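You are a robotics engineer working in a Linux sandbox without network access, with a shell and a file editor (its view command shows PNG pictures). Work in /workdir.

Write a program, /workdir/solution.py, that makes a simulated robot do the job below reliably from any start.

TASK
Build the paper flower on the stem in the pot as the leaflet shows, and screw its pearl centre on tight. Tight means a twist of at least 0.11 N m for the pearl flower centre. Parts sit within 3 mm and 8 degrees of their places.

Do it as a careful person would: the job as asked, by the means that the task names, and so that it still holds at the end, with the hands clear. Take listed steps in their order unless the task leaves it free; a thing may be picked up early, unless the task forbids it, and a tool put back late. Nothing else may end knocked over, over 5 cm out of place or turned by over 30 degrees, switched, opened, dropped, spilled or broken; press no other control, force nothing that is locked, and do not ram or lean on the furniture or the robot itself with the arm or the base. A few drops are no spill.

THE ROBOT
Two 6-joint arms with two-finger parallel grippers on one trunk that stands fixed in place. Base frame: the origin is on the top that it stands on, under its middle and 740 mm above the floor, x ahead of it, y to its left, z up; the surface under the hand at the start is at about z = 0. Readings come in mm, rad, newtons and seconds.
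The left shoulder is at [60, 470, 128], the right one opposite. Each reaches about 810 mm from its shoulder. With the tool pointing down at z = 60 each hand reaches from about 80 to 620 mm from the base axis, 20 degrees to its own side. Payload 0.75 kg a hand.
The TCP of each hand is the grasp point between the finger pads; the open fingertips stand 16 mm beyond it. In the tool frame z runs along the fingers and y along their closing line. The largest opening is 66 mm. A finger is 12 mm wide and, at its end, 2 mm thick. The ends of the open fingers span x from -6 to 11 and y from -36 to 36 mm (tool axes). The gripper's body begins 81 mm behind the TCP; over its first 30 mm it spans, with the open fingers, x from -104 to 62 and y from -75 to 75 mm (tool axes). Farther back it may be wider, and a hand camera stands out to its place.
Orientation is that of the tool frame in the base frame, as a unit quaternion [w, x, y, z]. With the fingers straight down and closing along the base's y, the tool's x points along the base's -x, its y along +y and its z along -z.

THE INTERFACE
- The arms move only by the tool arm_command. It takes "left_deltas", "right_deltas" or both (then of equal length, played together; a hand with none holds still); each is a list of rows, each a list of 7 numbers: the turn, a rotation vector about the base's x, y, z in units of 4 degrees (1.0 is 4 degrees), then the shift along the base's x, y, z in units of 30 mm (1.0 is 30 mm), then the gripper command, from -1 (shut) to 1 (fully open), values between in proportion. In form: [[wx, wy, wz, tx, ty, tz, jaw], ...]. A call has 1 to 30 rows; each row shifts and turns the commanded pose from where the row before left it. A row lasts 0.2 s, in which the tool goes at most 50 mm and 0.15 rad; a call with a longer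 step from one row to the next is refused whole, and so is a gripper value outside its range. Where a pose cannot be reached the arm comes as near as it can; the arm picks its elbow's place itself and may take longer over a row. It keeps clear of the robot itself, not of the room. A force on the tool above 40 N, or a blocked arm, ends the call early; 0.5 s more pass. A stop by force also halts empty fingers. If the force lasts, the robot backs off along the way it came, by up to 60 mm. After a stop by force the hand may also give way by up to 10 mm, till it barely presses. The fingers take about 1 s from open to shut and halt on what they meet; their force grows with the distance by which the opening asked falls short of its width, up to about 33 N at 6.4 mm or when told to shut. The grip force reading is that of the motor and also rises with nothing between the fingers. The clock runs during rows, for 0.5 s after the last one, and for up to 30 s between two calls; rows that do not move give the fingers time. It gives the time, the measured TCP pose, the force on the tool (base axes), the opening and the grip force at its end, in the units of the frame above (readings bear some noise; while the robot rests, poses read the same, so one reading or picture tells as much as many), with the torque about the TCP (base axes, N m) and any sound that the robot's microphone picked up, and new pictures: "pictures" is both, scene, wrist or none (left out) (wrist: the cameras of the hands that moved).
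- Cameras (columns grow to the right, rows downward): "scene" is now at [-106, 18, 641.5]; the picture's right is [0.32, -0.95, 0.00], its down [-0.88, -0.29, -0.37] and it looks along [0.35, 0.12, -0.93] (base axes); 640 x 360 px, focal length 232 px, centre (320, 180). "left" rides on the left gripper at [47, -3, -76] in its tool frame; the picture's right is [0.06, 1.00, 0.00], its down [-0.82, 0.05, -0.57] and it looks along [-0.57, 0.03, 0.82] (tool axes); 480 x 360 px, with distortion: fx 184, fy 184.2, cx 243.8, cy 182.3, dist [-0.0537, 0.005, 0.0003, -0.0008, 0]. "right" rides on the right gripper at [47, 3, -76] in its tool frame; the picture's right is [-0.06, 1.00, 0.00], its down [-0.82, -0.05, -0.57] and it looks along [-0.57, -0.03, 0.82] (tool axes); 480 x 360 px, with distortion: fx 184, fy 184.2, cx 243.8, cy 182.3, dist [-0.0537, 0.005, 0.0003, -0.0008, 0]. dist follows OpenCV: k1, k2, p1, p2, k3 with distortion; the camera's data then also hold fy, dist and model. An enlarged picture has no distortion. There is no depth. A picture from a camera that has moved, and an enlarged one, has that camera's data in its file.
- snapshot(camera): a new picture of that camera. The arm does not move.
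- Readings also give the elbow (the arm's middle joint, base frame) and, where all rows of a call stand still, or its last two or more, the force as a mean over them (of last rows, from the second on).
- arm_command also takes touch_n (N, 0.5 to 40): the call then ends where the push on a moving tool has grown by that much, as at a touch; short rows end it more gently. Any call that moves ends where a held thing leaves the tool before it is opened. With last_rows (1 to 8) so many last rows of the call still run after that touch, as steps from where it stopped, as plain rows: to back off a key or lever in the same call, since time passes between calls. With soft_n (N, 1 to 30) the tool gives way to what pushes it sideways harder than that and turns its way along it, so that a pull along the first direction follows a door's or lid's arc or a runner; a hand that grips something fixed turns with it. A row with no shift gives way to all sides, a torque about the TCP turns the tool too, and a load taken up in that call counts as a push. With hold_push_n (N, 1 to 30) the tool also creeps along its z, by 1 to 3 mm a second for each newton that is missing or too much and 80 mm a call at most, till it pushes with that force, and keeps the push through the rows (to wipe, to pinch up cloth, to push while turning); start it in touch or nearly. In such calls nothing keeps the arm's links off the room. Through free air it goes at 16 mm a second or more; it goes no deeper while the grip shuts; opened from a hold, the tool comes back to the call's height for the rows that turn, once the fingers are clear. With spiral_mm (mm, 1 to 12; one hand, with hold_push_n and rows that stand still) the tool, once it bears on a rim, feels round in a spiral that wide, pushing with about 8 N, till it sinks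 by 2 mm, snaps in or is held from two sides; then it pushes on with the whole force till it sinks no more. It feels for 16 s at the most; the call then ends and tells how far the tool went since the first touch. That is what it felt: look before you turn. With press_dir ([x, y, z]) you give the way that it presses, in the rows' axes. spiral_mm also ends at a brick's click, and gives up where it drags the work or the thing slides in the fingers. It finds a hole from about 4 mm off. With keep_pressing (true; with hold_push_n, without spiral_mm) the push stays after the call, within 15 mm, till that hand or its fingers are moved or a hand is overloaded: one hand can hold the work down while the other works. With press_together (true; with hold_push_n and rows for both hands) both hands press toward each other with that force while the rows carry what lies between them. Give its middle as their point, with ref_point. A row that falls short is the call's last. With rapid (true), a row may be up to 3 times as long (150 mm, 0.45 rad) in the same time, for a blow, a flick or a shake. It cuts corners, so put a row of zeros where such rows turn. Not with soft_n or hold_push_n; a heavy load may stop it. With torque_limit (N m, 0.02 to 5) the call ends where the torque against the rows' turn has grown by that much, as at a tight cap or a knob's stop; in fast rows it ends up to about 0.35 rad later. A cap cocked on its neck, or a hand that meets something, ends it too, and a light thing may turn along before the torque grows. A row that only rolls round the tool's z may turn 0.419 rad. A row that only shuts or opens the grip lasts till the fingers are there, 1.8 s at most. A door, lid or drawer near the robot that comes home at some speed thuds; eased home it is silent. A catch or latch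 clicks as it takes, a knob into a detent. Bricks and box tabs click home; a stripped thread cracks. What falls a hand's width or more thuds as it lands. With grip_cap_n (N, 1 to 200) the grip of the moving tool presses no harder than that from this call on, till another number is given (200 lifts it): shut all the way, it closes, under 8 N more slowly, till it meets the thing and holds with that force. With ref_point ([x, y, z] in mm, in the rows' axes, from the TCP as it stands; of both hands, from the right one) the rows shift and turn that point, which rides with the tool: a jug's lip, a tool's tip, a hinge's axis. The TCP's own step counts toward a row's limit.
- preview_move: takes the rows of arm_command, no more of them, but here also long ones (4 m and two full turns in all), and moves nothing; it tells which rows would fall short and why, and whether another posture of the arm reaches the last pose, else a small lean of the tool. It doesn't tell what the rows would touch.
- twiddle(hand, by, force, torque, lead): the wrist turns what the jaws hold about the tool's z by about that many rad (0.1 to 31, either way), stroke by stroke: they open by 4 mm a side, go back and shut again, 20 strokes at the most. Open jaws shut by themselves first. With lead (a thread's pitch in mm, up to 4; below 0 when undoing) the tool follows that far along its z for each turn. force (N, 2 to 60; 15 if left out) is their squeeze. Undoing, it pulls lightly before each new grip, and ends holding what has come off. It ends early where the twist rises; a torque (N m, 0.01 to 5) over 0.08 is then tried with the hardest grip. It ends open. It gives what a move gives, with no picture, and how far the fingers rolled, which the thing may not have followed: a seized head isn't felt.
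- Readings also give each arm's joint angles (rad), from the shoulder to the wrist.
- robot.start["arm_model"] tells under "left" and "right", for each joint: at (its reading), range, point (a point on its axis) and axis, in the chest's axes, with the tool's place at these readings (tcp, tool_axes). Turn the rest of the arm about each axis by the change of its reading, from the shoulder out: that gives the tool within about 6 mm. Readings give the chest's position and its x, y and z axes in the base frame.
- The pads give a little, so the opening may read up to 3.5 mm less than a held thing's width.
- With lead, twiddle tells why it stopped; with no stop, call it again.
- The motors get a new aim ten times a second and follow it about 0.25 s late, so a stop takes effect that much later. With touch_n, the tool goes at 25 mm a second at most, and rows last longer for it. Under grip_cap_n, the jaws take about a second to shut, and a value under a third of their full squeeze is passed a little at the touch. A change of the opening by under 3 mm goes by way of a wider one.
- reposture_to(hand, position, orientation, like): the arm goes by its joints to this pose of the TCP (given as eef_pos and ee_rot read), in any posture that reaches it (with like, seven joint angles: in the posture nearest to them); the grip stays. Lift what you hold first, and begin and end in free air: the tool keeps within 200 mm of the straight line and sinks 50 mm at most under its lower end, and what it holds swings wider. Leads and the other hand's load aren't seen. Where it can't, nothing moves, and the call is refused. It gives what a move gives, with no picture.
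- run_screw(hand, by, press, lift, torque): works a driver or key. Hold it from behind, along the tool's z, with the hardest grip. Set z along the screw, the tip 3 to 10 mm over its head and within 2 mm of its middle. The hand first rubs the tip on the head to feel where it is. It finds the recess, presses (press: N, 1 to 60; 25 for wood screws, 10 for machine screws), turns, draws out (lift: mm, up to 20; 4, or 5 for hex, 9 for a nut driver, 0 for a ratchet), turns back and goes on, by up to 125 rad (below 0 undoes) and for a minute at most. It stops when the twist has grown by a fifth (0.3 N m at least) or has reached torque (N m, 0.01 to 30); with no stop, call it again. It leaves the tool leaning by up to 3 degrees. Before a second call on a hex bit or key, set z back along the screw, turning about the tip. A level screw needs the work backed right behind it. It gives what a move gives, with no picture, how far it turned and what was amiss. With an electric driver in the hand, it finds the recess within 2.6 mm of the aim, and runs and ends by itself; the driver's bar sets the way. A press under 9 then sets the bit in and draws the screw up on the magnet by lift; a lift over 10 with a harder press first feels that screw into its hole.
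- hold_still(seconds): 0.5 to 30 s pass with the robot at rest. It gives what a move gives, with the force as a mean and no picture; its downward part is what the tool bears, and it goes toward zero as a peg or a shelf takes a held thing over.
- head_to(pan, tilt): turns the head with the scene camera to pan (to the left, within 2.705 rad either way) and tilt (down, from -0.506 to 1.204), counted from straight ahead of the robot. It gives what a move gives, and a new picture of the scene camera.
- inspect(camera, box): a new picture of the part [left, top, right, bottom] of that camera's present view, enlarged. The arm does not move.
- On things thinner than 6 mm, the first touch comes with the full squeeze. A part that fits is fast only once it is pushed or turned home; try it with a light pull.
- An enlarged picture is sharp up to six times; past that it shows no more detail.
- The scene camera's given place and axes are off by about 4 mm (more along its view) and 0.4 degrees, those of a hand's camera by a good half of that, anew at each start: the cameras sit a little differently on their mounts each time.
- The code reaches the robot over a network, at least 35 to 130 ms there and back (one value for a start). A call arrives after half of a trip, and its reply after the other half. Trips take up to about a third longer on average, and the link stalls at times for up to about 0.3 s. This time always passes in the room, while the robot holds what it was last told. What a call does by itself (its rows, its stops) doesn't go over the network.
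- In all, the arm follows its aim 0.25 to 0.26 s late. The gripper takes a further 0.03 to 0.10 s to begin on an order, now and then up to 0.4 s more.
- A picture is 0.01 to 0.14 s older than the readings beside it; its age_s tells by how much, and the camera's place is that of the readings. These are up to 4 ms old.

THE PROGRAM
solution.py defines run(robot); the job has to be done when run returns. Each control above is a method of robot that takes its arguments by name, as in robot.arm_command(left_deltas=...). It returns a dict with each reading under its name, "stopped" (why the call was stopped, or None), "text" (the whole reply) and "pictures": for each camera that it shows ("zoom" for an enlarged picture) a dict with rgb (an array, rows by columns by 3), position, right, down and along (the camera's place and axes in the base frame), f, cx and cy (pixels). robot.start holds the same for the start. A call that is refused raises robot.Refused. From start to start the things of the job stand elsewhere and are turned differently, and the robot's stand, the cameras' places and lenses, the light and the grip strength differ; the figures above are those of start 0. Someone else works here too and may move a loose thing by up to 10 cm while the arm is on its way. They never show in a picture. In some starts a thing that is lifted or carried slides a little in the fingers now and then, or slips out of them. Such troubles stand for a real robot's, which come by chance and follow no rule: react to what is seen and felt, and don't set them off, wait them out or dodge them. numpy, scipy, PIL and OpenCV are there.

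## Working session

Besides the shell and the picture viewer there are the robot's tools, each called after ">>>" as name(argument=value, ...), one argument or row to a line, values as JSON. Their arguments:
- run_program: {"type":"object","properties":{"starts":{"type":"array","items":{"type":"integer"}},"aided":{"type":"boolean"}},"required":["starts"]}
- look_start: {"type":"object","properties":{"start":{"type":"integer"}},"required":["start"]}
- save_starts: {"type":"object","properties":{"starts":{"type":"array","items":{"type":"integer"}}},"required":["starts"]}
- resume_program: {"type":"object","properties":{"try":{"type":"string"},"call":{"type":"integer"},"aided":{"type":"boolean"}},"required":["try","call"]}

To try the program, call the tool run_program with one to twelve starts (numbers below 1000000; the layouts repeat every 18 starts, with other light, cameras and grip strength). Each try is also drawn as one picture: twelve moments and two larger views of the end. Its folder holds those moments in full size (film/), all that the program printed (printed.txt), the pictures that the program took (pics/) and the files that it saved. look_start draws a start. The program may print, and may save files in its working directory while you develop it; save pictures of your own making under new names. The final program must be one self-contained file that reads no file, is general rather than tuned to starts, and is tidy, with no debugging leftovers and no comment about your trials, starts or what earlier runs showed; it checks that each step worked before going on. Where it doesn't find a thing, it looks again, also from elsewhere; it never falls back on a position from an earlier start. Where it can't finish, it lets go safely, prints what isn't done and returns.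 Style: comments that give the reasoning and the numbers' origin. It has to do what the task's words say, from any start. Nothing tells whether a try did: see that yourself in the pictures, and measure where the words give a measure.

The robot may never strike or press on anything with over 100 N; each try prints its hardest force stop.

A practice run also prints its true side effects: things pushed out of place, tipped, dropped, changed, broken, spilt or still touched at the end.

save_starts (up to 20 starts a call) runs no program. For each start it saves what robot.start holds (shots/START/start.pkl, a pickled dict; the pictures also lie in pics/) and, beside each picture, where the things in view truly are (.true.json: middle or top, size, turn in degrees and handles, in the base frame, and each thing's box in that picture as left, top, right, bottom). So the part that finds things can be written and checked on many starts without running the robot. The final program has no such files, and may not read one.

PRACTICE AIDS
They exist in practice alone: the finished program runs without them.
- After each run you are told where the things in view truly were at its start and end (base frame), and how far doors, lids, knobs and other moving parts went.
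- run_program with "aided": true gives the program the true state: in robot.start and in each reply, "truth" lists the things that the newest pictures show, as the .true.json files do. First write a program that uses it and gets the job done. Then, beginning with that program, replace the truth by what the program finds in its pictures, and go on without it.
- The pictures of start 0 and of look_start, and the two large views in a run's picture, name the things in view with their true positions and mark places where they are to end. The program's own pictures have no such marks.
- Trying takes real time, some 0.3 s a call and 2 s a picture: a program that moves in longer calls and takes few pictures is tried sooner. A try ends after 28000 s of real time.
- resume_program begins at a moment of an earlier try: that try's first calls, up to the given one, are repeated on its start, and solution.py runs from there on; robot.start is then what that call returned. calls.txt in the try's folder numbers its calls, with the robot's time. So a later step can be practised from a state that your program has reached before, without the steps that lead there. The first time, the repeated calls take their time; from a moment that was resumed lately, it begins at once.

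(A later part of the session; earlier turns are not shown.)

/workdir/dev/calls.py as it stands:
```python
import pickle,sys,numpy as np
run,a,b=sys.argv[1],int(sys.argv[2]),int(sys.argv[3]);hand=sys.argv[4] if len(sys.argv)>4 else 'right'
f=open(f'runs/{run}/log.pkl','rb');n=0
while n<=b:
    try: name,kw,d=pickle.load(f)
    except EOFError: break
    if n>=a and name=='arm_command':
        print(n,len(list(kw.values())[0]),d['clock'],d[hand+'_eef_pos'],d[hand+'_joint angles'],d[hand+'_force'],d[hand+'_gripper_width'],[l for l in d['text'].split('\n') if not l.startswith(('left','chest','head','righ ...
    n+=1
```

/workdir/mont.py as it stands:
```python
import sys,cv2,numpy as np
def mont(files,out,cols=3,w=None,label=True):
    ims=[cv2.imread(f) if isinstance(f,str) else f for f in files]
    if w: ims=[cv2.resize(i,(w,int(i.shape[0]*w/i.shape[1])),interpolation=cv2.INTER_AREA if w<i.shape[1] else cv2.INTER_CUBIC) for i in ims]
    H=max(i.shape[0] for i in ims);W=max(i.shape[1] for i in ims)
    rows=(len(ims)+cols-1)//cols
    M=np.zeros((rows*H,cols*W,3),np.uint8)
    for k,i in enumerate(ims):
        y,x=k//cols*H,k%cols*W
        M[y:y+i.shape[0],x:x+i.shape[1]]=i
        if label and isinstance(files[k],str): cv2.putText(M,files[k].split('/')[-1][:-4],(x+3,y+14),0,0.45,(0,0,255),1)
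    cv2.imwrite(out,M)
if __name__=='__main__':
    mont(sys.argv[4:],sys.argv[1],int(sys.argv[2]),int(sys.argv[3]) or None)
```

```bash
cd /workdir && sed -n '/STATE 6/,$p' runs/037_start22/trace.txt | head -50 | cut -c1-220
```

```text
[336 0s] STATE 6 call 336
[337 0s]   rec scene stamen ring q0.98 [213.4 210.3   4.4] ax[-17.1  -0.3] tilt 17.4 yaw -0.8 o092
[337 0s] choose_grip stamen ring left [ 0.3  0.  20.5] lean 26.0 side 0.0 spin 0.0
[339 0s]   rec left stamen ring q0.93 [214.3 210.    5.7] ax[-17.5  -1.3] tilt 17.9 yaw 1.2 o093
[339 0s]   fit 2 left stamen ring q0.97 [214.2 209.9   5.8] ax[-17.2  -0.5] tilt 17.5 yaw 1.7 o094
[341 451s] glide left to [217.5 210.   48. ] miss [-0.6 -0.3 -1.6] F[0.7, -0.3, 0.0]
[342 0s]   rec left stamen ring q0.93 [214.4 209.8   5.4] ax[-18.5  -0.1] tilt 18.8 yaw 0.7 o095
[342 0s]   fit 3 left stamen ring q0.96 [214.2 209.9   5.3] ax[-17.4  -0.4] tilt 17.7 yaw 4.1 o096
[344 454s] glide left to [217.4 210.4  25.5] miss [-0.4  0.9 -0.6] F[-0.6, -0.5, 0.2]
[344 454s] feed True -0.5,0.9,-189/0
[345 455s] settle miss [ 0.4 -0.1 -0.1]
[345 455s] feed True 0.4,-0.1,-188/0
[345 455s] settle miss [ 0.4 -0.1 -0.1]
[346 457s] set_opening 0 -> 22.8 33.0N
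[346 457s] grasp [ 0.7  0.  20.5] lean 26.0 side -0.2 spin -0.2 w22.8
[350 0s]   hub q0.50 o097
[350 0s] sight_held q0.50 [-6.   1.1 24.7] lean 26.9 side -4.9 spin -0.2 o097
[352 467s] glide left to [274.  -13.3 230.7] miss [ 1.3  0.1 -0.1] F[-4.1, 6.1, -4.3]
[354 0s]   hub q0.43 o098
[354 0s] SETBACK the stamen ring has shifted in the fingers
[356 474s] SETBACK the left arm was stopped: stopped in row 19 (left hand): the held thing left the tool; the commanded pose is now the measured one
[358 476s] set_opening 36.0 -> 36.0 0.0N
[361 0s]   rec scene Covered q0.67 [271.4 -19.9 138.6] ax[0.1 0.1] tilt 0.1 yaw 55.3 o099
[362 0s]   rec scene Thread q0.95 [271.  -19.9   0. ] ax[ 0. -0.] tilt 0.0 yaw 0.0 o100
[363 0s]   rec scene Covered q0.50 [270.5 -21.3  71. ] ax[0. 0.] tilt 0.0 yaw 144.1 o101
[364 0s]   pot_turn 0.0 guess 0.7
[365 0s]   rec scene stamen ring q0.15 [202.8 200.4   3.7] ax[20.4 10.7] tilt 23.7 yaw 17.7 o102
[370 0s]   rec scene stamen ring q1.00 [318.9 382.5  17.9] ax[ 0.4 -0.3] tilt 179.5 yaw 125.6 o103
[371 0s]   rec scene pearl q0.67 [141.2 -24.1   3.5] ax[-3.1  1.2] tilt 3.4 yaw 15.9 o104
[372 0s]   rec scene stamen ring q0.99 [319.  382.5  17.8] ax[ 0.3 -0.3] tilt 179.5 yaw 107.6 o105
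[372 0s] choose_grip None
[372 0s] SETBACK no hand can take the stamen ring as it lies
[374 0s]   rec scene Covered q0.67 [271.  -20.1 139. ] ax[0.2 0.2] tilt 0.2 yaw 55.8 o106
[375 0s]   rec scene Thread q0.95 [271.  -19.9   0. ] ax[ 0. -0.] tilt 0.0 yaw 0.0 o107
[376 0s]   rec scene Covered q0.50 [270.5 -21.3  71. ] ax[0. 0.] tilt 0.0 yaw 144.1 o108
[377 0s]   pot_turn 0.0 guess 0.7
[378 0s]   rec scene stamen ring q0.99 [318.9 382.5  17.9] ax[ 0.3 -0. ] tilt 179.7 yaw 167.7 o109
[379 0s]   rec scene pearl q0.66 [141.2 -24.1   3.5] ax[-3.1  1.3] tilt 3.4 yaw 15.9 o110
[380 0s]   rec scene stamen ring q1.00 [319.  382.5  17.9] ax[ 0.4 -0.3] tilt 179.5 yaw 123.5 o111
[380 0s] choose_grip None
[380 0s] SETBACK no hand can take the stamen ring as it lies
[382 0s]   rec scene Covered q0.67 [271.  -20.1 139. ] ax[0.2 0.2] tilt 0.2 yaw 55.8 o112
[383 0s]   rec scene Thread q0.95 [271.  -19.9   0. ] ax[ 0. -0.] tilt 0.0 yaw 0.0 o113
[384 0s]   rec scene Covered q0.50 [270.5 -21.3  71. ] ax[0. 0.] tilt 0.0 yaw 144.1 o114
[385 0s]   pot_turn 0.0 guess 0.7
[386 0s]   rec scene stamen ring q1.00 [319.  382.5  17.8] ax[ 0.4 -0.3] tilt 179.5 yaw 124.4 o115
[387 0s]   rec scene pearl q0.66 [141.2 -24.1   3.4] ax[-3.2  1.2] tilt 3.4 yaw 15.8 o116
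[388 0s]   rec scene stamen ring q0.99 [319.  382.6  17.7] ax[ 0.4 -0.4] tilt 179.4 yaw 98.9 o117
[388 0s] choose_grip None
[388 0s] SETBACK no hand can take the stamen ring as it lies
```

```bash
cd /workdir && cat dev/yaws.py; grep -E "wrench|turn_back|misturn|drive_to_stop|screw_on" runs/037_start24/trace.txt | cut -c1-200
```

```text
import pickle,sys,glob
for run in sys.argv[1:]:
  f=open(f'runs/{run}/log.pkl','rb');n=0;last={};print(run)
  while True:
    try: name,kw,d=pickle.load(f)
    except EOFError: break
    out=[]
    for t in d.get('truth',[]):
        k=t['name'].split();k=k[0][:4]+k[1][:2]
        if k in('weigfl','greepa','tealpa','largpu','pinkpe','smalwh') and t['centre'][2]>70 and t['centre'][2]<180 and last.get(k)!=t['yaw']:
            last[k]=t['yaw'];out.append(f"{k} {t['yaw']:.0f} z{t['foot_top_z'][0]:.0f}")
    if out: print('  ',n,*out)
    n+=1
[197 0s] misturn calyx 0.3
[197 0s] misturn calyx 0.3
[250 0s] misturn purple ring -0.7
[250 0s] misturn purple ring -0.7
[295 0s] misturn pink ring 0.2
[295 0s] misturn pink ring 0.2
[335 0s] misturn white ring -0.4
[335 0s] misturn white ring -0.4
[456 0s] choose_wrench left [ 5.6  0.  20.6] lean -34.0 side 0.0 spin 0.0 back 118
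[466 0s] turn_back weig[384.0, 8.0] z0 y-170 t0; larg z139 y49 t0; pink z151 y-169 t0; smal z163 y-83 t0; pear[384.0, 8.0] z194 y119 t0
[481 0s] turn_back weig[384.0, 8.0] z0 y-170 t0; larg z139 y49 t0; pink z151 y-169 t0; smal z163 y-83 t0; pear[384.0, 8.0] z194 y-5 t0
[487 0s] turn_back weig[384.0, 8.0] z0 y-170 t0; larg z139 y49 t0; pink z151 y-169 t0; smal z163 y-83 t0; pear[384.0, 8.0] z193 y-125 t0
[494 0s] turn_back weig[384.0, 8.0] z0 y-170 t0; larg z139 y49 t0; pink z151 y-169 t0; smal z163 y-83 t0; pear[384.0, 8.0] z193 y112 t0
[504 0s] turn_back weig[384.0, 9.0] z0 y-171 t0; larg z139 y49 t0; pink z151 y-169 t0; smal z163 y-83 t0; pear[384.0, 9.0] z192 y-8 t0
[514 0s] turn_back weig[384.0, 9.0] z0 y-171 t0; larg z139 y49 t0; pink z151 y-169 t0; smal z163 y-83 t0; pear[384.0, 9.0] z192 y-129 t0
[520 0s] turn_back weig[384.0, 9.0] z0 y-171 t0; larg z139 y49 t0; pink z151 y-169 t0; smal z163 y-83 t0; pear[384.0, 9.0] z192 y110 t0
[527 0s] turn_back weig[384.0, 9.0] z0 y-171 t0; larg z139 y49 t0; pink z151 y-169 t0; smal z163 y-83 t0; pear[384.0, 9.0] z191 y-11 t0
[534 0s] turn_back weig[384.0, 9.0] z0 y-170 t0; larg z139 y49 t0; pink z151 y-169 t0; smal z163 y-83 t0; pear[384.0, 9.0] z191 y-131 t0
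[540 0s] turn_back weig[384.0, 9.0] z0 y-170 t0; larg z139 y49 t0; pink z151 y-169 t0; smal z163 y-82 t0; pear[384.0, 9.0] z190 y108 t0
[546 0s] turn_back weig[384.0, 9.0] z0 y-170 t0; larg z139 y49 t0; pink z151 y-169 t0; smal z163 y-82 t0; pear[384.0, 9.0] z190 y-13 t0
[553 0s] turn_back weig[384.0, 9.0] z0 y-170 t0; larg z139 y49 t0; pink z151 y-169 t0; smal z163 y-82 t0; pear[384.0, 9.0] z189 y-132 t0
[590 0s] drive_to_stop left p3.0 False tot 1509 lo[-0.9 -0.7 -0.4] hi[0.5 0.9 0.4] fr 0.035/0.037 w26.2 -2 -0 5 6 2 2 -2 4 3 4 5 3
[594 0s] turn_back weig[384.0, 9.0] z0 y-170 t0; larg z139 y49 t0; pink z151 y-169 t0; smal z163 y-82 t0; pear[384.0, 9.0] z189 y108 t0
[624 0s] drive_to_stop left p3.0 False tot 1628 lo[-0.8 -0.2 -1.4] hi[0.  0.4 0. ] fr 0.027/0.040 w26.2 3 0 -0 3 5 5 -8 2 -2 -2 3 -6
[628 0s] turn_back weig[384.0, 9.0] z0 y-170 t0; larg z139 y49 t0; pink z151 y-169 t0; smal z163 y-82 t0; pear[384.0, 9.0] z189 y-12 t0
[658 0s] drive_to_stop left p3.0 False tot 1748 lo[-0.4  0.  -1. ] hi[1.1 1.3 0.2] fr 0.010/0.057 w26.2 -4 2 2 -8 -7 -5 -4 -10 -5 -13 -12 -13
[662 0s] turn_back weig[384.0, 9.0] z0 y-170 t0; larg z139 y49 t0; pink z151 y-169 t0; smal z163 y-82 t0; pear[384.0, 9.0] z188 y-133 t0
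[690 0s] drive_to_stop left p3.0 False tot 1868 lo[-1.4 -2.1 -1.4] hi[0.2 0.  0. ] fr 0.017/0.056 w26.2 11r28 9 -5 5 -0 1 6 3 3 -2 -6 2
[694 0s] turn_back weig[384.0, 9.0] z0 y-170 t0; larg z139 y49 t0; pink z151 y-169 t0; smal z163 y-82 t0; pear[384.0, 9.0] z188 y108 t0
[722 0s] drive_to_stop left p3.0 False tot 1988 lo[-1.  -0.7 -0.3] hi[0.5 0.5 1.2] fr 0.012/0.055 w26.2 -3 7 -4 8 -0 -2 -2 4 4 6 0 -7
[726 0s] turn_back weig[384.0, 9.0] z0 y-170 t0; larg z139 y49 t0; pink z151 y-169 t0; smal z163 y-82 t0; pear[384.0, 9.0] z187 y-12 t0
[754 0s] drive_to_stop left p3.0 False tot 2108 lo[-0.6 -0.7 -1.5] hi[0.7 0.6 0. ] fr -0.002/0.054 w26.2 -3 -4 -3 -1 -1 -4 -7 -9 4 6 -3 -4
[758 0s] turn_back weig[384.0, 9.0] z0 y-170 t0; larg z139 y49 t0; pink z151 y-169 t0; smal z163 y-82 t0; pear[384.0, 9.0] z187 y-132 t0
[775 0s] drive_to_stop left p3.0 True tot 2228 lo[-2.1 -0.2 -1.3] hi[0.7 0.6 0. ] fr -0.002/0.054 w26.4 -10 4 4 -1<1>r0 8<2>r352 23<3>r345
[779 0s] turn_back weig[383.0, 10.0] z0 y-174 t0; larg z139 y45 t0; pink z151 y-173 t0; smal z163 y-87 t0; pear[383.0, 10.0] z187 y171 t0
[797 0s] drive_to_stop left p7.0 False tot 2256 lo[-1.1 -0.1 -2.7] hi[0. 1. 0.] fr -0.002/0.054 w26.4 11<1>r343 22<2>r342 21<2>r341 11<2>r341 9<2>r341 0<2>r341 1<2>r341
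[802 0s] turn_back weig[382.0, 10.0] z0 y-176 t0; larg z139 y43 t0; pink z151 y-175 t0; smal z163 y-89 t0; pear[382.0, 10.0] z187 y165 t0
[813 0s] drive_to_stop left p3.0 True tot 2378 lo[-0.2 -0.  -0.8] hi[0. 0. 0.] fr -0.002/0.054 w26.2 29<1>r341
[817 0s] turn_back weig[381.0, 10.0] z0 y-178 t0; larg z139 y41 t0; pink z151 y-177 t0; smal z163 y-91 t0; pear[381.0, 10.0] z187 y163 t0
[840 0s] drive_to_stop left p7.0 False tot 2406 lo[-1.4 -1.  -3.2] hi[0.  0.7 0. ] fr -0.002/0.054 w26.6 26<1>r340 12<2>r340 15<3>r340 11<3>r340 6<3>r340 0<3>r339 -2<3>r340
[845 0s] turn_back weig[381.0, 12.0] z0 y178 t0; larg z139 y37 t0; pink z151 y179 t0; smal z163 y-94 t0; pear[381.0, 12.0] z187 y158 t0
[854 0s] drive_to_stop left p3.0 True tot 2522 lo[-0.5 -0.4 -0.1] hi[0. 0. 0.] fr -0.002/0.054 w26.2 26<2>r340
[858 0s] turn_back weig[380.0, 12.0] z0 y176 t0; larg z139 y35 t0; pink z151 y177 t0; smal z163 y-97 t0; pear[380.0, 12.0] z187 y156 t0
[878 0s] drive_to_stop left p7.0 False tot 2550 lo[-2.1 -0.3 -2.7] hi[0.  0.6 0. ] fr -0.002/0.054 w26.2 13<1>r339 18<2>r339 12<2>r339 9<2>r339 11<2>r339 5<2>r339 3<2>r339
[883 0s] turn_back weig[378.0, 12.0] z0 y174 t0; larg z139 y33 t0; pink z151 y175 t0; smal z163 y-99 t0; pear[378.0, 12.0] z187 y153 t0
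[891 0s] drive_to_stop left p3.0 True tot 2659 lo[-1.1  0.   0. ] hi[0.  0.6 0.7] fr -0.002/0.054 w26.2 29<4>r339
[895 0s] turn_back weig[376.0, 13.0] z0 y170 t0; larg z139 y29 t0; pink z151 y171 t0; smal z163 y-103 t0; pear[376.0, 13.0] z187 y148 t0
[907 0s] drive_to_stop left p7.0 True tot 2687 lo[-1.3 -0.  -1.3] hi[0.  0.2 0. ] fr -0.002/0.054 w26.8 24<1>r339 22<1>r338 22<1>r338
[910 0s] screw_on weig[376.0, 13.0] z0 y169 t0; larg z139 y27 t0; pink z151 y169 t0; smal z163 y-105 t0; pear[376.0, 13.0] z187 y147 t0
```

```bash
cd /workdir && ./py mont.py /tmp/m.png 3 480 runs/037_start22/o09{5,7,8}.jpg runs/037_start22/o103.jpg; ./py dev/calls.py 037_start22 345 358 left
```

```text
345 2 455.4 [217.4, 224.8, 24.4] [0.949, 0.103, 0.0, 2.189, 0.089, 0.976, 0.901] [1.9, -0.8, 4.3] 36.2 []
346 2 456.6 [217.4, 224.4, 24.7] [0.949, 0.103, 0.0, 2.187, 0.091, 0.976, 0.901] [-1.3, 1.4, 0.4] 22.8 []
347 17 460.6 [219.8, 224.7, 217.4] [0.955, -0.145, 0.0, 1.775, 0.056, 1.625, 0.998] [0.2, -1.1, -4.7] 22.4 []
348 10 463.2 [278.5, 1.3, 235.2] [1.012, 0.463, 0.0, 0.932, 0.321, 1.585, 2.068] [-2.0, 5.0, -1.2] 22.4 []
349 2 464.2 [278.5, 1.3, 235.0] [1.012, 0.463, 0.0, 0.932, 0.321, 1.583, 2.068] [2.5, -5.6, 1.8] 22.4 []
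351 5 466.1 [277.3, -0.5, 219.3] [1.026, 0.4, 0.0, 1.091, 0.295, 1.422, 2.014] [7.7, -12.6, 3.6] 22.4 []
352 2 467.1 [277.7, -0.8, 219.8] [1.028, 0.4, 0.0, 1.089, 0.295, 1.422, 2.012] [-4.1, 6.1, -4.3] 22.4 []
353 2 468.1 [277.7, -0.8, 220.2] [1.028, 0.4, 0.0, 1.089, 0.293, 1.422, 2.012] [-2.4, 3.6, -2.8] 22.4 []
355 4 469.8 [279.3, -1.8, 255.2] [1.028, 0.433, 0.0, 0.915, 0.284, 1.559, 2.061] [-6.7, 11.3, -6.5] 22.4 []
356 21 474.1 [301.9, 426.6, 319.1] [0.126, -0.49, 0.0, 1.751, 0.065, 1.637, 0.309] [-5.2, 0.9, -5.1] 0.0 ['heard: thud', 'stopped in row 19 (left hand): the held thing left the tool; the commanded pose is now the measured one']
357 2 475.0 [303.5, 425.1, 321.4] [0.129, -0.487, 0.0, 1.742, 0.066, 1.634, 0.312] [-2.6, 0.9, -5.0] 0.0 []
358 2 476.4 [303.6, 424.6, 321.6] [0.129, -0.487, 0.0, 1.742, 0.068, 1.632, 0.312] [1.6, -0.7, 0.6] 36.0 []
```

View /tmp/m.png

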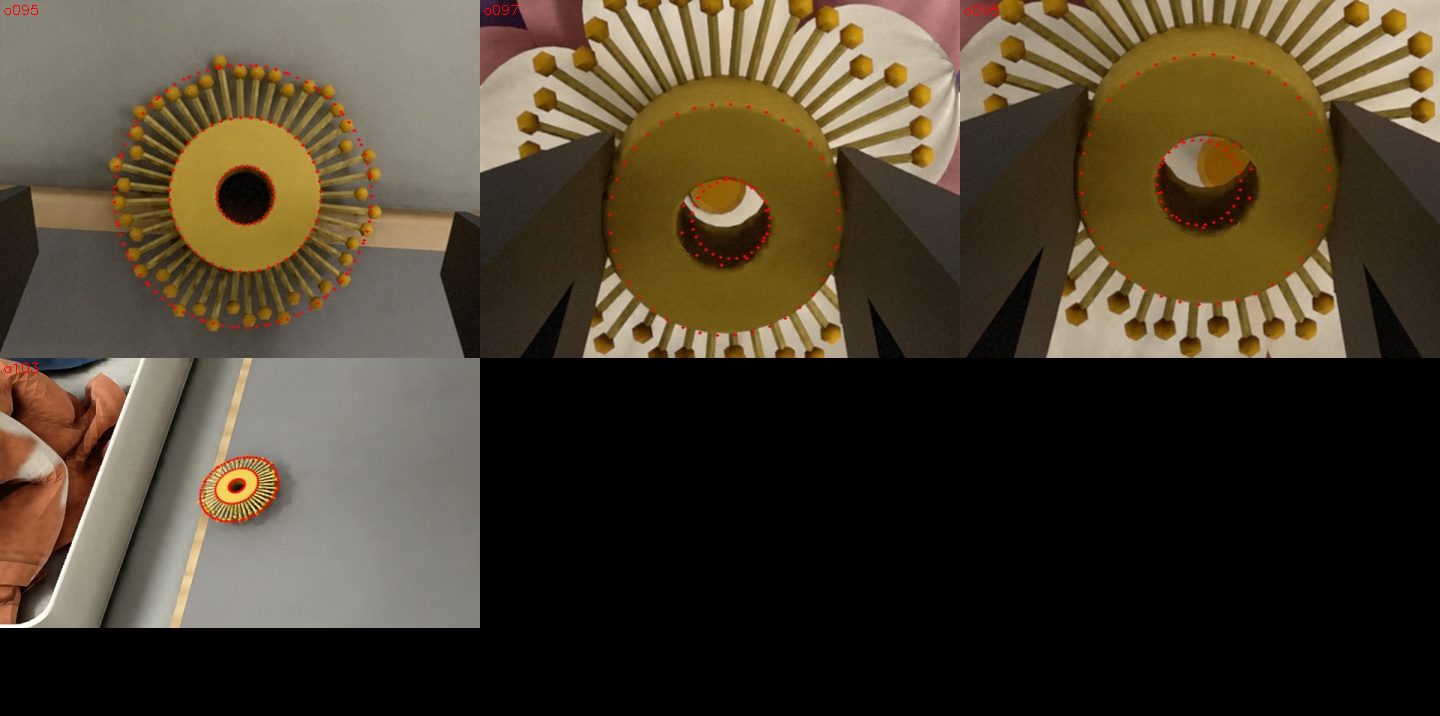

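```bash
cd /workdir && ./py dev/yaws.py 037_start24 | head -40; grep -E "Covered|pot_turn|STATE|sight_petals|rec scene (cal|pur|pin|whi)" runs/037_start24/trace.txt | cut -c1-150 | head -70
```

```text
037_start24
   0 weigfl -170 z0
   90 greepa 84 z106
   185 tealpa -1 z132
   238 largpu 52 z141
   284 pinkpe -156 z152
   324 smalwh -61 z168
   452 tealpa -3 z127 largpu 49 z139 pinkpe -169 z151 smalwh -83 z163
   490 greepa 83 z70
   499 weigfl -171 z0
   530 weigfl -170 z0 greepa 84 z70
   536 smalwh -82 z163
   766 smalwh -83 z163
   768 weigfl -171 z0 greepa 83 z70 largpu 48 z139 pinkpe -170 z151
   770 weigfl -172 z0 greepa 82 z70 tealpa -4 z127 largpu 47 z139 pinkpe -171 z151 smalwh -84 z163
   772 weigfl -173 z0 greepa 81 z70 tealpa -5 z127 largpu 46 z139 pinkpe -172 z151 smalwh -86 z163
   774 weigfl -174 z0 greepa 80 z70 tealpa -6 z127 largpu 45 z139 pinkpe -173 z151 smalwh -87 z163
   784 weigfl -175 z0 greepa 79 z70 tealpa -8 z127 largpu 44 z139 pinkpe -174 z151 smalwh -88 z163
   786 weigfl -176 z0 greepa 78 z70 largpu 43 z139 pinkpe -175 z151 smalwh -89 z163
   788 tealpa -9 z127
   812 weigfl -178 z0 greepa 76 z70 tealpa -10 z127 largpu 41 z139 pinkpe -177 z151 smalwh -90 z163
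   813 smalwh -91 z163
   827 weigfl -179 z0 greepa 75 z70 tealpa -12 z127 largpu 40 z139 pinkpe -178 z151 smalwh -92 z163
   829 weigfl 180 z0 greepa 74 z70 tealpa -13 z127 largpu 39 z139 pinkpe -179 z151 smalwh -93 z163
   831 weigfl 179 z0 greepa 73 z70 largpu 38 z139 pinkpe -180 z151 smalwh -94 z163
   833 pinkpe 180 z151
   837 tealpa -14 z127 largpu 37 z139 pinkpe 179 z151
   839 weigfl 178 z0
   850 weigfl 179 z0
   853 weigfl 177 z0 greepa 71 z70 tealpa -16 z127 largpu 35 z139 pinkpe 177 z151 smalwh -96 z163
   854 weigfl 176 z0 greepa 70 z70 smalwh -97 z163
   865 weigfl 175 z0 greepa 69 z70 tealpa -17 z127 largpu 34 z139 pinkpe 176 z151 smalwh -98 z163
   866 tealpa -18 z127
   867 weigfl 174 z0 greepa 68 z70 largpu 33 z139 pinkpe 175 z151 smalwh -99 z163
   869 tealpa -19 z127
   890 weigfl 170 z0 greepa 64 z70 tealpa -23 z127 largpu 29 z139 pinkpe 171 z151 smalwh -103 z163
   902 weigfl 169 z0 greepa 63 z70 largpu 28 z139 pinkpe 170 z151 smalwh -104 z163
   904 tealpa -24 z127 largpu 27 z139 pinkpe 169 z151
   906 smalwh -105 z163
[57 0s]   rec scene calyx q0.98 [ 353.5 -297.2    8. ] ax[-0.5 -0. ] tilt 0.5 yaw 75.6 o007
[58 0s]   rec scene purple ring q0.93 [488.9 340.7   3.1] ax[-1.  -1.3] tilt 1.6 yaw 50.4 o008
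[59 0s]   rec scene pink ring q0.97 [190.1 279.8   2.8] ax[-11.6  -1.1] tilt 11.7 yaw -1.5 o009
[60 0s]   rec scene white ring q0.99 [208.1 -91.3   3.9] ax[-0.   9.2] tilt 9.2 yaw 13.5 o010
[63 0s] STATE 0 call 63
[99 0s]   rec scene Covered q1.00 [382.8   7.   71. ] ax[ 0. -0.] tilt 0.0 yaw 83.2 o024
[101 0s] STATE 1 call 101
[143 0s]   rec scene Covered q1.00 [382.8   7.   71. ] ax[ 0. -0.] tilt 0.0 yaw 83.2 o036
[145 0s] STATE 2 call 145
[146 0s]   rec scene calyx q0.99 [ 353.5 -297.2    8. ] ax[-0.6 -0. ] tilt 0.6 yaw 75.6 o038
[164 0s]   rec right Covered q0.88 [382.3  10.1 228.2] ax[-2.  -0.3] tilt 2.0 yaw -74.4 o044
[164 0s] sight_petals [-0.5 -1.1 21.8] lean 24.8 side -0.5 spin 71.3
[193 0s]   rec scene calyx q0.81 [382.6   7.3 128.3] ax[-0.2  0.1] tilt 0.2 yaw -1.5 o047
[195 0s]   rec scene Covered q0.95 [382.8   7.   71. ] ax[ 0. -0.] tilt 0.0 yaw 83.2 o049
[197 0s]   rec scene calyx q0.81 [382.8   7.3 128. ] ax[-0.1  0.1] tilt 0.1 yaw 70.5 o050
[197 0s] STATE 3 call 197
[198 0s]   rec scene purple ring q0.92 [488.8 340.7   3.1] ax[-1.1 -1.2] tilt 1.6 yaw 50.2 o051
[214 0s]   rec left Covered q0.82 [384.1   8.7 225.1] ax[-1.  -0.8] tilt 1.2 yaw 174.3 o057
[214 0s] sight_petals [ 1.1 -0.7 21.3] lean 26.4 side 1.6 spin 25.8
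[246 0s]   rec scene purple ring q0.88 [384.1   7.  139.3] ax[-0.1 -0.1] tilt 0.2 yaw 52.6 o060
[248 0s]   rec scene Covered q0.93 [382.8   7.1  71. ] ax[ 0. -0.] tilt 0.0 yaw 83.3 o062
[249 0s]   pot_turn 0.0 guess -0.0
[250 0s]   rec scene purple ring q0.89 [384.1   7.1 139.3] ax[-0.1 -0.1] tilt 0.2 yaw 52.5 o063
[250 0s] STATE 4 call 250
[251 0s]   rec scene pink ring q0.97 [190.3 280.    2.4] ax[-11.6  -1.2] tilt 11.7 yaw 58.6 o064
[266 0s]   rec left Covered q1.00 [382.4   6.1 228.9] ax[-1.3 -0.3] tilt 1.3 yaw -157.4 o070
[266 0s] sight_petals [-0.2 -0.1 22.2] lean 25.3 side 0.9 spin 53.4
[291 0s]   rec scene Covered q0.65 [383.6   6.9 138.9] ax[ 0.1 -0.1] tilt 0.1 yaw 52.6 o073
[293 0s]   rec scene Covered q0.94 [382.8   7.   71. ] ax[ 0. -0.] tilt 0.0 yaw 83.3 o075
[294 0s]   pot_turn 0.0 guess -0.0
[295 0s]   rec scene pink ring q0.86 [381.8   7.1 152.8] ax[-0.2 -0.1] tilt 0.2 yaw 23.5 o076
[295 0s] STATE 5 call 295
[296 0s]   rec scene white ring q0.98 [208.1 -91.4   3.7] ax[-0.1  9.4] tilt 9.4 yaw 13.5 o077
[312 0s]   rec right Covered q0.81 [385.1   7.5 231.2] ax[-0.1  0.6] tilt 0.6 yaw -59.9 o083
[312 0s] sight_petals [ 1.7 -1.5 18.7] lean 26.2 side -1.1 spin 91.3
[331 0s]   rec scene Covered q0.68 [383.7   7.  138.8] ax[ 0.  -0.1] tilt 0.1 yaw 52.6 o086
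[333 0s]   rec scene Covered q0.94 [382.8   7.   71. ] ax[ 0. -0.] tilt 0.0 yaw 83.3 o088
[334 0s]   pot_turn 0.0 guess -0.0
[335 0s]   rec scene white ring q0.90 [381.6   6.6 165.3] ax[-0.2  0.2] tilt 0.3 yaw 10.9 o089
[335 0s] STATE 6 call 335
[345 0s]   rec scene Covered q0.67 [383.6   6.9 138.8] ax[ 0.1 -0.1] tilt 0.1 yaw 52.6 o095
[347 0s]   rec scene Covered q0.94 [382.8   7.   71. ] ax[ 0. -0.] tilt 0.0 yaw 83.3 o097
[348 0s]   pot_turn 0.0 guess -0.0
[402 0s]   rec scene Covered q0.68 [383.7   6.9 138.7] ax[ 0.1 -0.1] tilt 0.1 yaw 52.5 o109
[403 0s]   rec scene Covered q0.94 [382.7   7.   71. ] ax[ 0. -0.] tilt 0.0 yaw 83.3 o110
[404 0s]   pot_turn 0.0 guess -0.0
[405 0s] STATE 7 call 405
[453 0s]   rec scene Covered q0.72 [383.8   6.9 138.6] ax[ 0.  -0.1] tilt 0.1 yaw 48.7 o120
[454 0s]   rec scene Covered q0.92 [382.8   6.4  71. ] ax[ 0. -0.] tilt 0.0 yaw 83.0 o121
[455 0s]   pot_turn 0.0 guess 0.3
[456 0s] STATE 8 call 456
[913 0s]   rec scene Covered q0.72 [376.4  11.7 138.7] ax[0. 0.] tilt 0.1 yaw 27.2 o150
[914 0s]   rec scene Covered q0.76 [375.2  11.4  71. ] ax[ 0. -0.] tilt 0.0 yaw 61.6 o151
[915 0s]   pot_turn 21.0 guess 21.7
```

```bash
cd /workdir && sed -n '/STATE 6/,/STATE 8/p' runs/037_start24/trace.txt | cut -c1-260 | tail -52; ./py dev/calls.py 037_start24 436 452 left
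```

```text
[361 0s]   rec left stamen ring q0.90 [63.7 49.2  0.9] ax[-0.1  0.5] tilt 0.5 yaw 9.1 o104
[361 0s]   fit 3 left stamen ring q0.94 [63.3 49.3  0.2] ax[ 1.3 -0.1] tilt 1.3 yaw 20.9 o105
[363 513s] glide left to [71.5 54.4 18.3] miss [-0.  -0.4  2.5] F[0.6, -1.1, -1.0]
[368 518s] feed False -0.0,-0.5,-190/0 -0.0,-0.5,-190/2 -0.0,-0.5,-190/4 -0.1,-0.2,-190/4 0.1,-1.0,-190/4 -0.4,0.6,-190/0
[368 518s] settle miss [-0.4  0.6  2.8]
[371 521s] feed False -0.4,0.6,-190/4 -0.2,0.8,-190/4 -0.2,0.8,-190/4 -0.1,-1.7,-190/0
[373 523s] settle miss [ 0.3 -0.3  2.7]
[374 524s] set_opening 0 -> 22.7 29.7N
[374 524s] grasp [-0.8  0.  22.9] lean 26.0 side -0.4 spin -11.5 w22.7
[378 0s] sight_held q0.85 [-1.7 -0.8 24.7] lean 26.0 side -0.4 spin -11.5 o106
[380 535s] glide left to [381.1  16.9 229. ] miss [ 0.4 -1.7  0.4] F[-4.0, 3.7, -4.8]
[382 0s] sight_held q0.84 [-1.8  0.4 24.7] lean 27.1 side 0.1 spin -11.5 o107
[382 0s]   tip [383.1   7.2  -0.1] moved [ 0.2 -0.5 -0.1] hub-tip [-1.  -1.1  9.1]
[383 538s] settle miss [  0.2  -0.3 207.1]
[385 0s] sight_held q0.85 [-2.1  0.1 25.2] lean 27.1 side 0.6 spin -11.5 o108
[385 0s]   tip [383.3   7.3   0. ] moved [0.2 0.1 0. ] hub-tip [ 0.  -0.   9.4]
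[385 0s] settle miss [  0.   -0.  207.4]
[394 548s] feed True 0.0,-0.0,9/0 -0.2,0.1,8/1 -0.2,-0.1,7/1 1.1,0.3,3/0 1.0,0.2,3/2 -0.4,-1.1,2/2 -0.4,1.0,-5/0 0.1,-0.1,-7/0 0.1,-0.5,-7/1 1.0,0.1,-9/0
[396 551s] glide left to [382.7  16.9 201.4] miss [-0.3  0.6 -1.6] F[8.3, -7.8, 4.8]
[397 552s] set_opening 36.0 -> 35.6 0.0N
[399 555s] glide left to [382.7  16.9 251.4] miss [-0.2  0.8 -0.1] F[-7.2, 7.0, -7.7]
[402 0s]   rec scene Covered q0.68 [383.7   6.9 138.7] ax[ 0.1 -0.1] tilt 0.1 yaw 52.5 o109
[403 0s]   rec scene Covered q0.94 [382.7   7.   71. ] ax[ 0. -0.] tilt 0.0 yaw 83.3 o110
[404 0s]   pot_turn 0.0 guess -0.0
[405 0s]   rec scene stamen ring q0.78 [382.5   7.2 176.3] ax[0.1 0.1] tilt 0.1 yaw 8.5 o111
[405 0s] STATE 7 call 405
[406 0s]   rec scene pearl q0.89 [ 449.6 -287.     5.2] ax[-5.8  4. ] tilt 7.1 yaw -0.0 o112
[406 0s] choose_grip pearl right [ 4.7  0.  20.5] lean -26.0 side 0.0 spin -150.0
[408 0s]   pearl q0.89 [ 446.8 -283.7    6.1] ax[2.1 1.8] tilt 2.7 yaw 4.9 moved [-2.8  3.3  1. ] o113
[410 570s] glide right to [ 451.9 -285.    48.4] miss [ 0.5 -1.2 -0.4] F[-4.5, -1.7, -1.6]
[411 0s]   pearl q0.91 [ 447.3 -283.5    5.5] ax[1.7 1.4] tilt 2.1 yaw 3.0 moved [ 0.5  0.2 -0.7] o114
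[413 573s] glide right to [ 452.1 -285.2   25.8] miss [ 1.3 -0.1 -0.8] F[-4.6, -1.9, -1.5]
[413 573s] feed True 1.3,-0.1,-188/0
[414 574s] settle miss [ 0.1 -0.4 -0.4]
[414 574s] feed True 0.1,-0.4,-188/0
[414 574s] settle miss [ 0.1 -0.4 -0.4]
[415 576s] set_opening 0 -> 26.2 29.4N
[415 576s] grasp [ 4.2 -0.  20.3] lean -26.3 side 0.4 spin -150.2 w26.2
[423 0s]   tri 11.7 q0.76 [382.9   5.2 186.2] o115 o116
[423 0s]   tri 2.8 q0.82 [383.1   4.8 197.4] o117 o118
[425 0s]   pearl q0.91 [358.8  22.8 232.2] ax[-0.7  0.5] tilt 0.9 yaw -98.7 moved [ 0.6  0.3 -0.3] o119
[425 0s] sight_held q0.91 [ 3.9 -0.4 20.8] lean -26.5 side 1.4 spin -155.9 o119
[427 593s] glide right to [380.3  -0.2 237.7] miss [ 0.6 -0.8  0.2] F[-2.8, -4.3, -5.0]
[429 595s] glide right to [380.3  -0.2 224.7] miss [-1.8 -0.9 -4.4] F[-4.4, -6.6, -5.9]
[436 602s] settle miss [  0.4   0.3 202.9]
[448 615s] feed False 0.4,0.3,4/0 -0.8,0.1,2/0 1.0,0.6,-1/0 0.9,0.3,-3/0 0.2,0.1,-5/0 1.4,0.4,-5/1 1.4,0.4,-5/2 0.8,0.3,-6/3 -0.1,0.5,-6/4 -0.2,0.4,-4/6 -1.4,-1.1,-4/6 -1.0,-1.2,-6/6 0.5,0.3,-5/0
[451 621s] set_opening 39.0 -> 39.2 0.1N
[453 0s]   rec scene Covered q0.72 [383.8   6.9 138.6] ax[ 0.  -0.1] tilt 0.1 yaw 48.7 o120
[454 0s]   rec scene Covered q0.92 [382.8   6.4  71. ] ax[ 0. -0.] tilt 0.0 yaw 83.0 o121
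[455 0s]   pot_turn 0.0 guess 0.3
[456 0s]   rec scene pearl q0.52 [385.2   6.8 193.6] ax[-0.9  0.2] tilt 0.9 yaw -3.8 o122
[456 0s] STATE 8 call 456
436 2 602.4 [247.1, 480.6, 299.3] [-0.072, -0.7, 0.0, 1.944, 0.014, 1.639, -0.066] [1.5, 0.7, 0.1] 35.6 []
437 2 603.4 [247.1, 480.6, 299.3] [-0.072, -0.7, 0.0, 1.944, 0.014, 1.639, -0.066] [2.3, 0.4, -0.6] 35.6 []
438 2 604.4 [247.0, 480.6, 299.3] [-0.072, -0.7, 0.0, 1.944, 0.014, 1.639, -0.066] [2.5, 1.0, 0.6] 35.6 []
439 2 605.4 [247.0, 480.6, 299.3] [-0.072, -0.7, 0.0, 1.944, 0.014, 1.639, -0.066] [1.8, 0.6, 0.7] 35.6 []
440 2 606.5 [247.0, 480.6, 299.3] [-0.072, -0.7, 0.0, 1.944, 0.014, 1.639, -0.066] [2.0, 0.6, 1.1] 35.6 []
441 2 607.6 [247.0, 480.6, 299.4] [-0.072, -0.7, 0.0, 1.944, 0.014, 1.639, -0.066] [0.9, -0.1, -0.1] 35.6 []
442 2 608.6 [247.0, 480.6, 299.4] [-0.072, -0.7, 0.0, 1.944, 0.014, 1.639, -0.066] [0.8, -0.6, 0.1] 35.6 []
443 2 609.6 [246.9, 480.6, 299.4] [-0.072, -0.7, 0.0, 1.944, 0.014, 1.639, -0.066] [1.2, -0.4, 0.8] 35.6 []
444 2 610.6 [246.9, 480.6, 299.4] [-0.072, -0.702, 0.0, 1.944, 0.014, 1.639, -0.066] [0.6, 0.7, 0.9] 35.6 []
445 2 611.6 [246.9, 480.6, 299.4] [-0.072, -0.702, 0.0, 1.944, 0.014, 1.639, -0.066] [0.3, -0.2, -0.6] 35.6 []
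446 2 612.6 [246.9, 480.6, 299.5] [-0.072, -0.702, 0.0, 1.944, 0.014, 1.639, -0.066] [1.6, -0.4, 0.6] 35.6 []
447 2 613.6 [246.9, 480.6, 299.5] [-0.072, -0.702, 0.0, 1.944, 0.014, 1.639, -0.066] [1.7, -0.3, -0.4] 35.6 []
448 2 614.7 [246.8, 480.6, 299.5] [-0.072, -0.702, 0.0, 1.944, 0.014, 1.639, -0.066] [0.6, 1.1, -0.2] 35.6 []
449 16 618.5 [246.8, 480.6, 299.5] [-0.072, -0.702, 0.0, 1.944, 0.014, 1.639, -0.066] [0.8, 0.3, 0.2] 35.6 []
450 2 619.5 [246.8, 480.6, 299.6] [-0.072, -0.702, 0.0, 1.944, 0.014, 1.639, -0.066] [1.2, 0.5, 1.1] 35.6 []
451 2 620.7 [246.8, 480.6, 299.6] [-0.072, -0.702, 0.0, 1.944, 0.014, 1.639, -0.066] [-0.2, 0.6, 0.6] 35.6 []
452 23 625.9 [246.7, 480.6, 299.6] [-0.072, -0.702, 0.0, 1.944, 0.014, 1.639, -0.066] [1.3, 0.0, -0.1] 35.6 []
```

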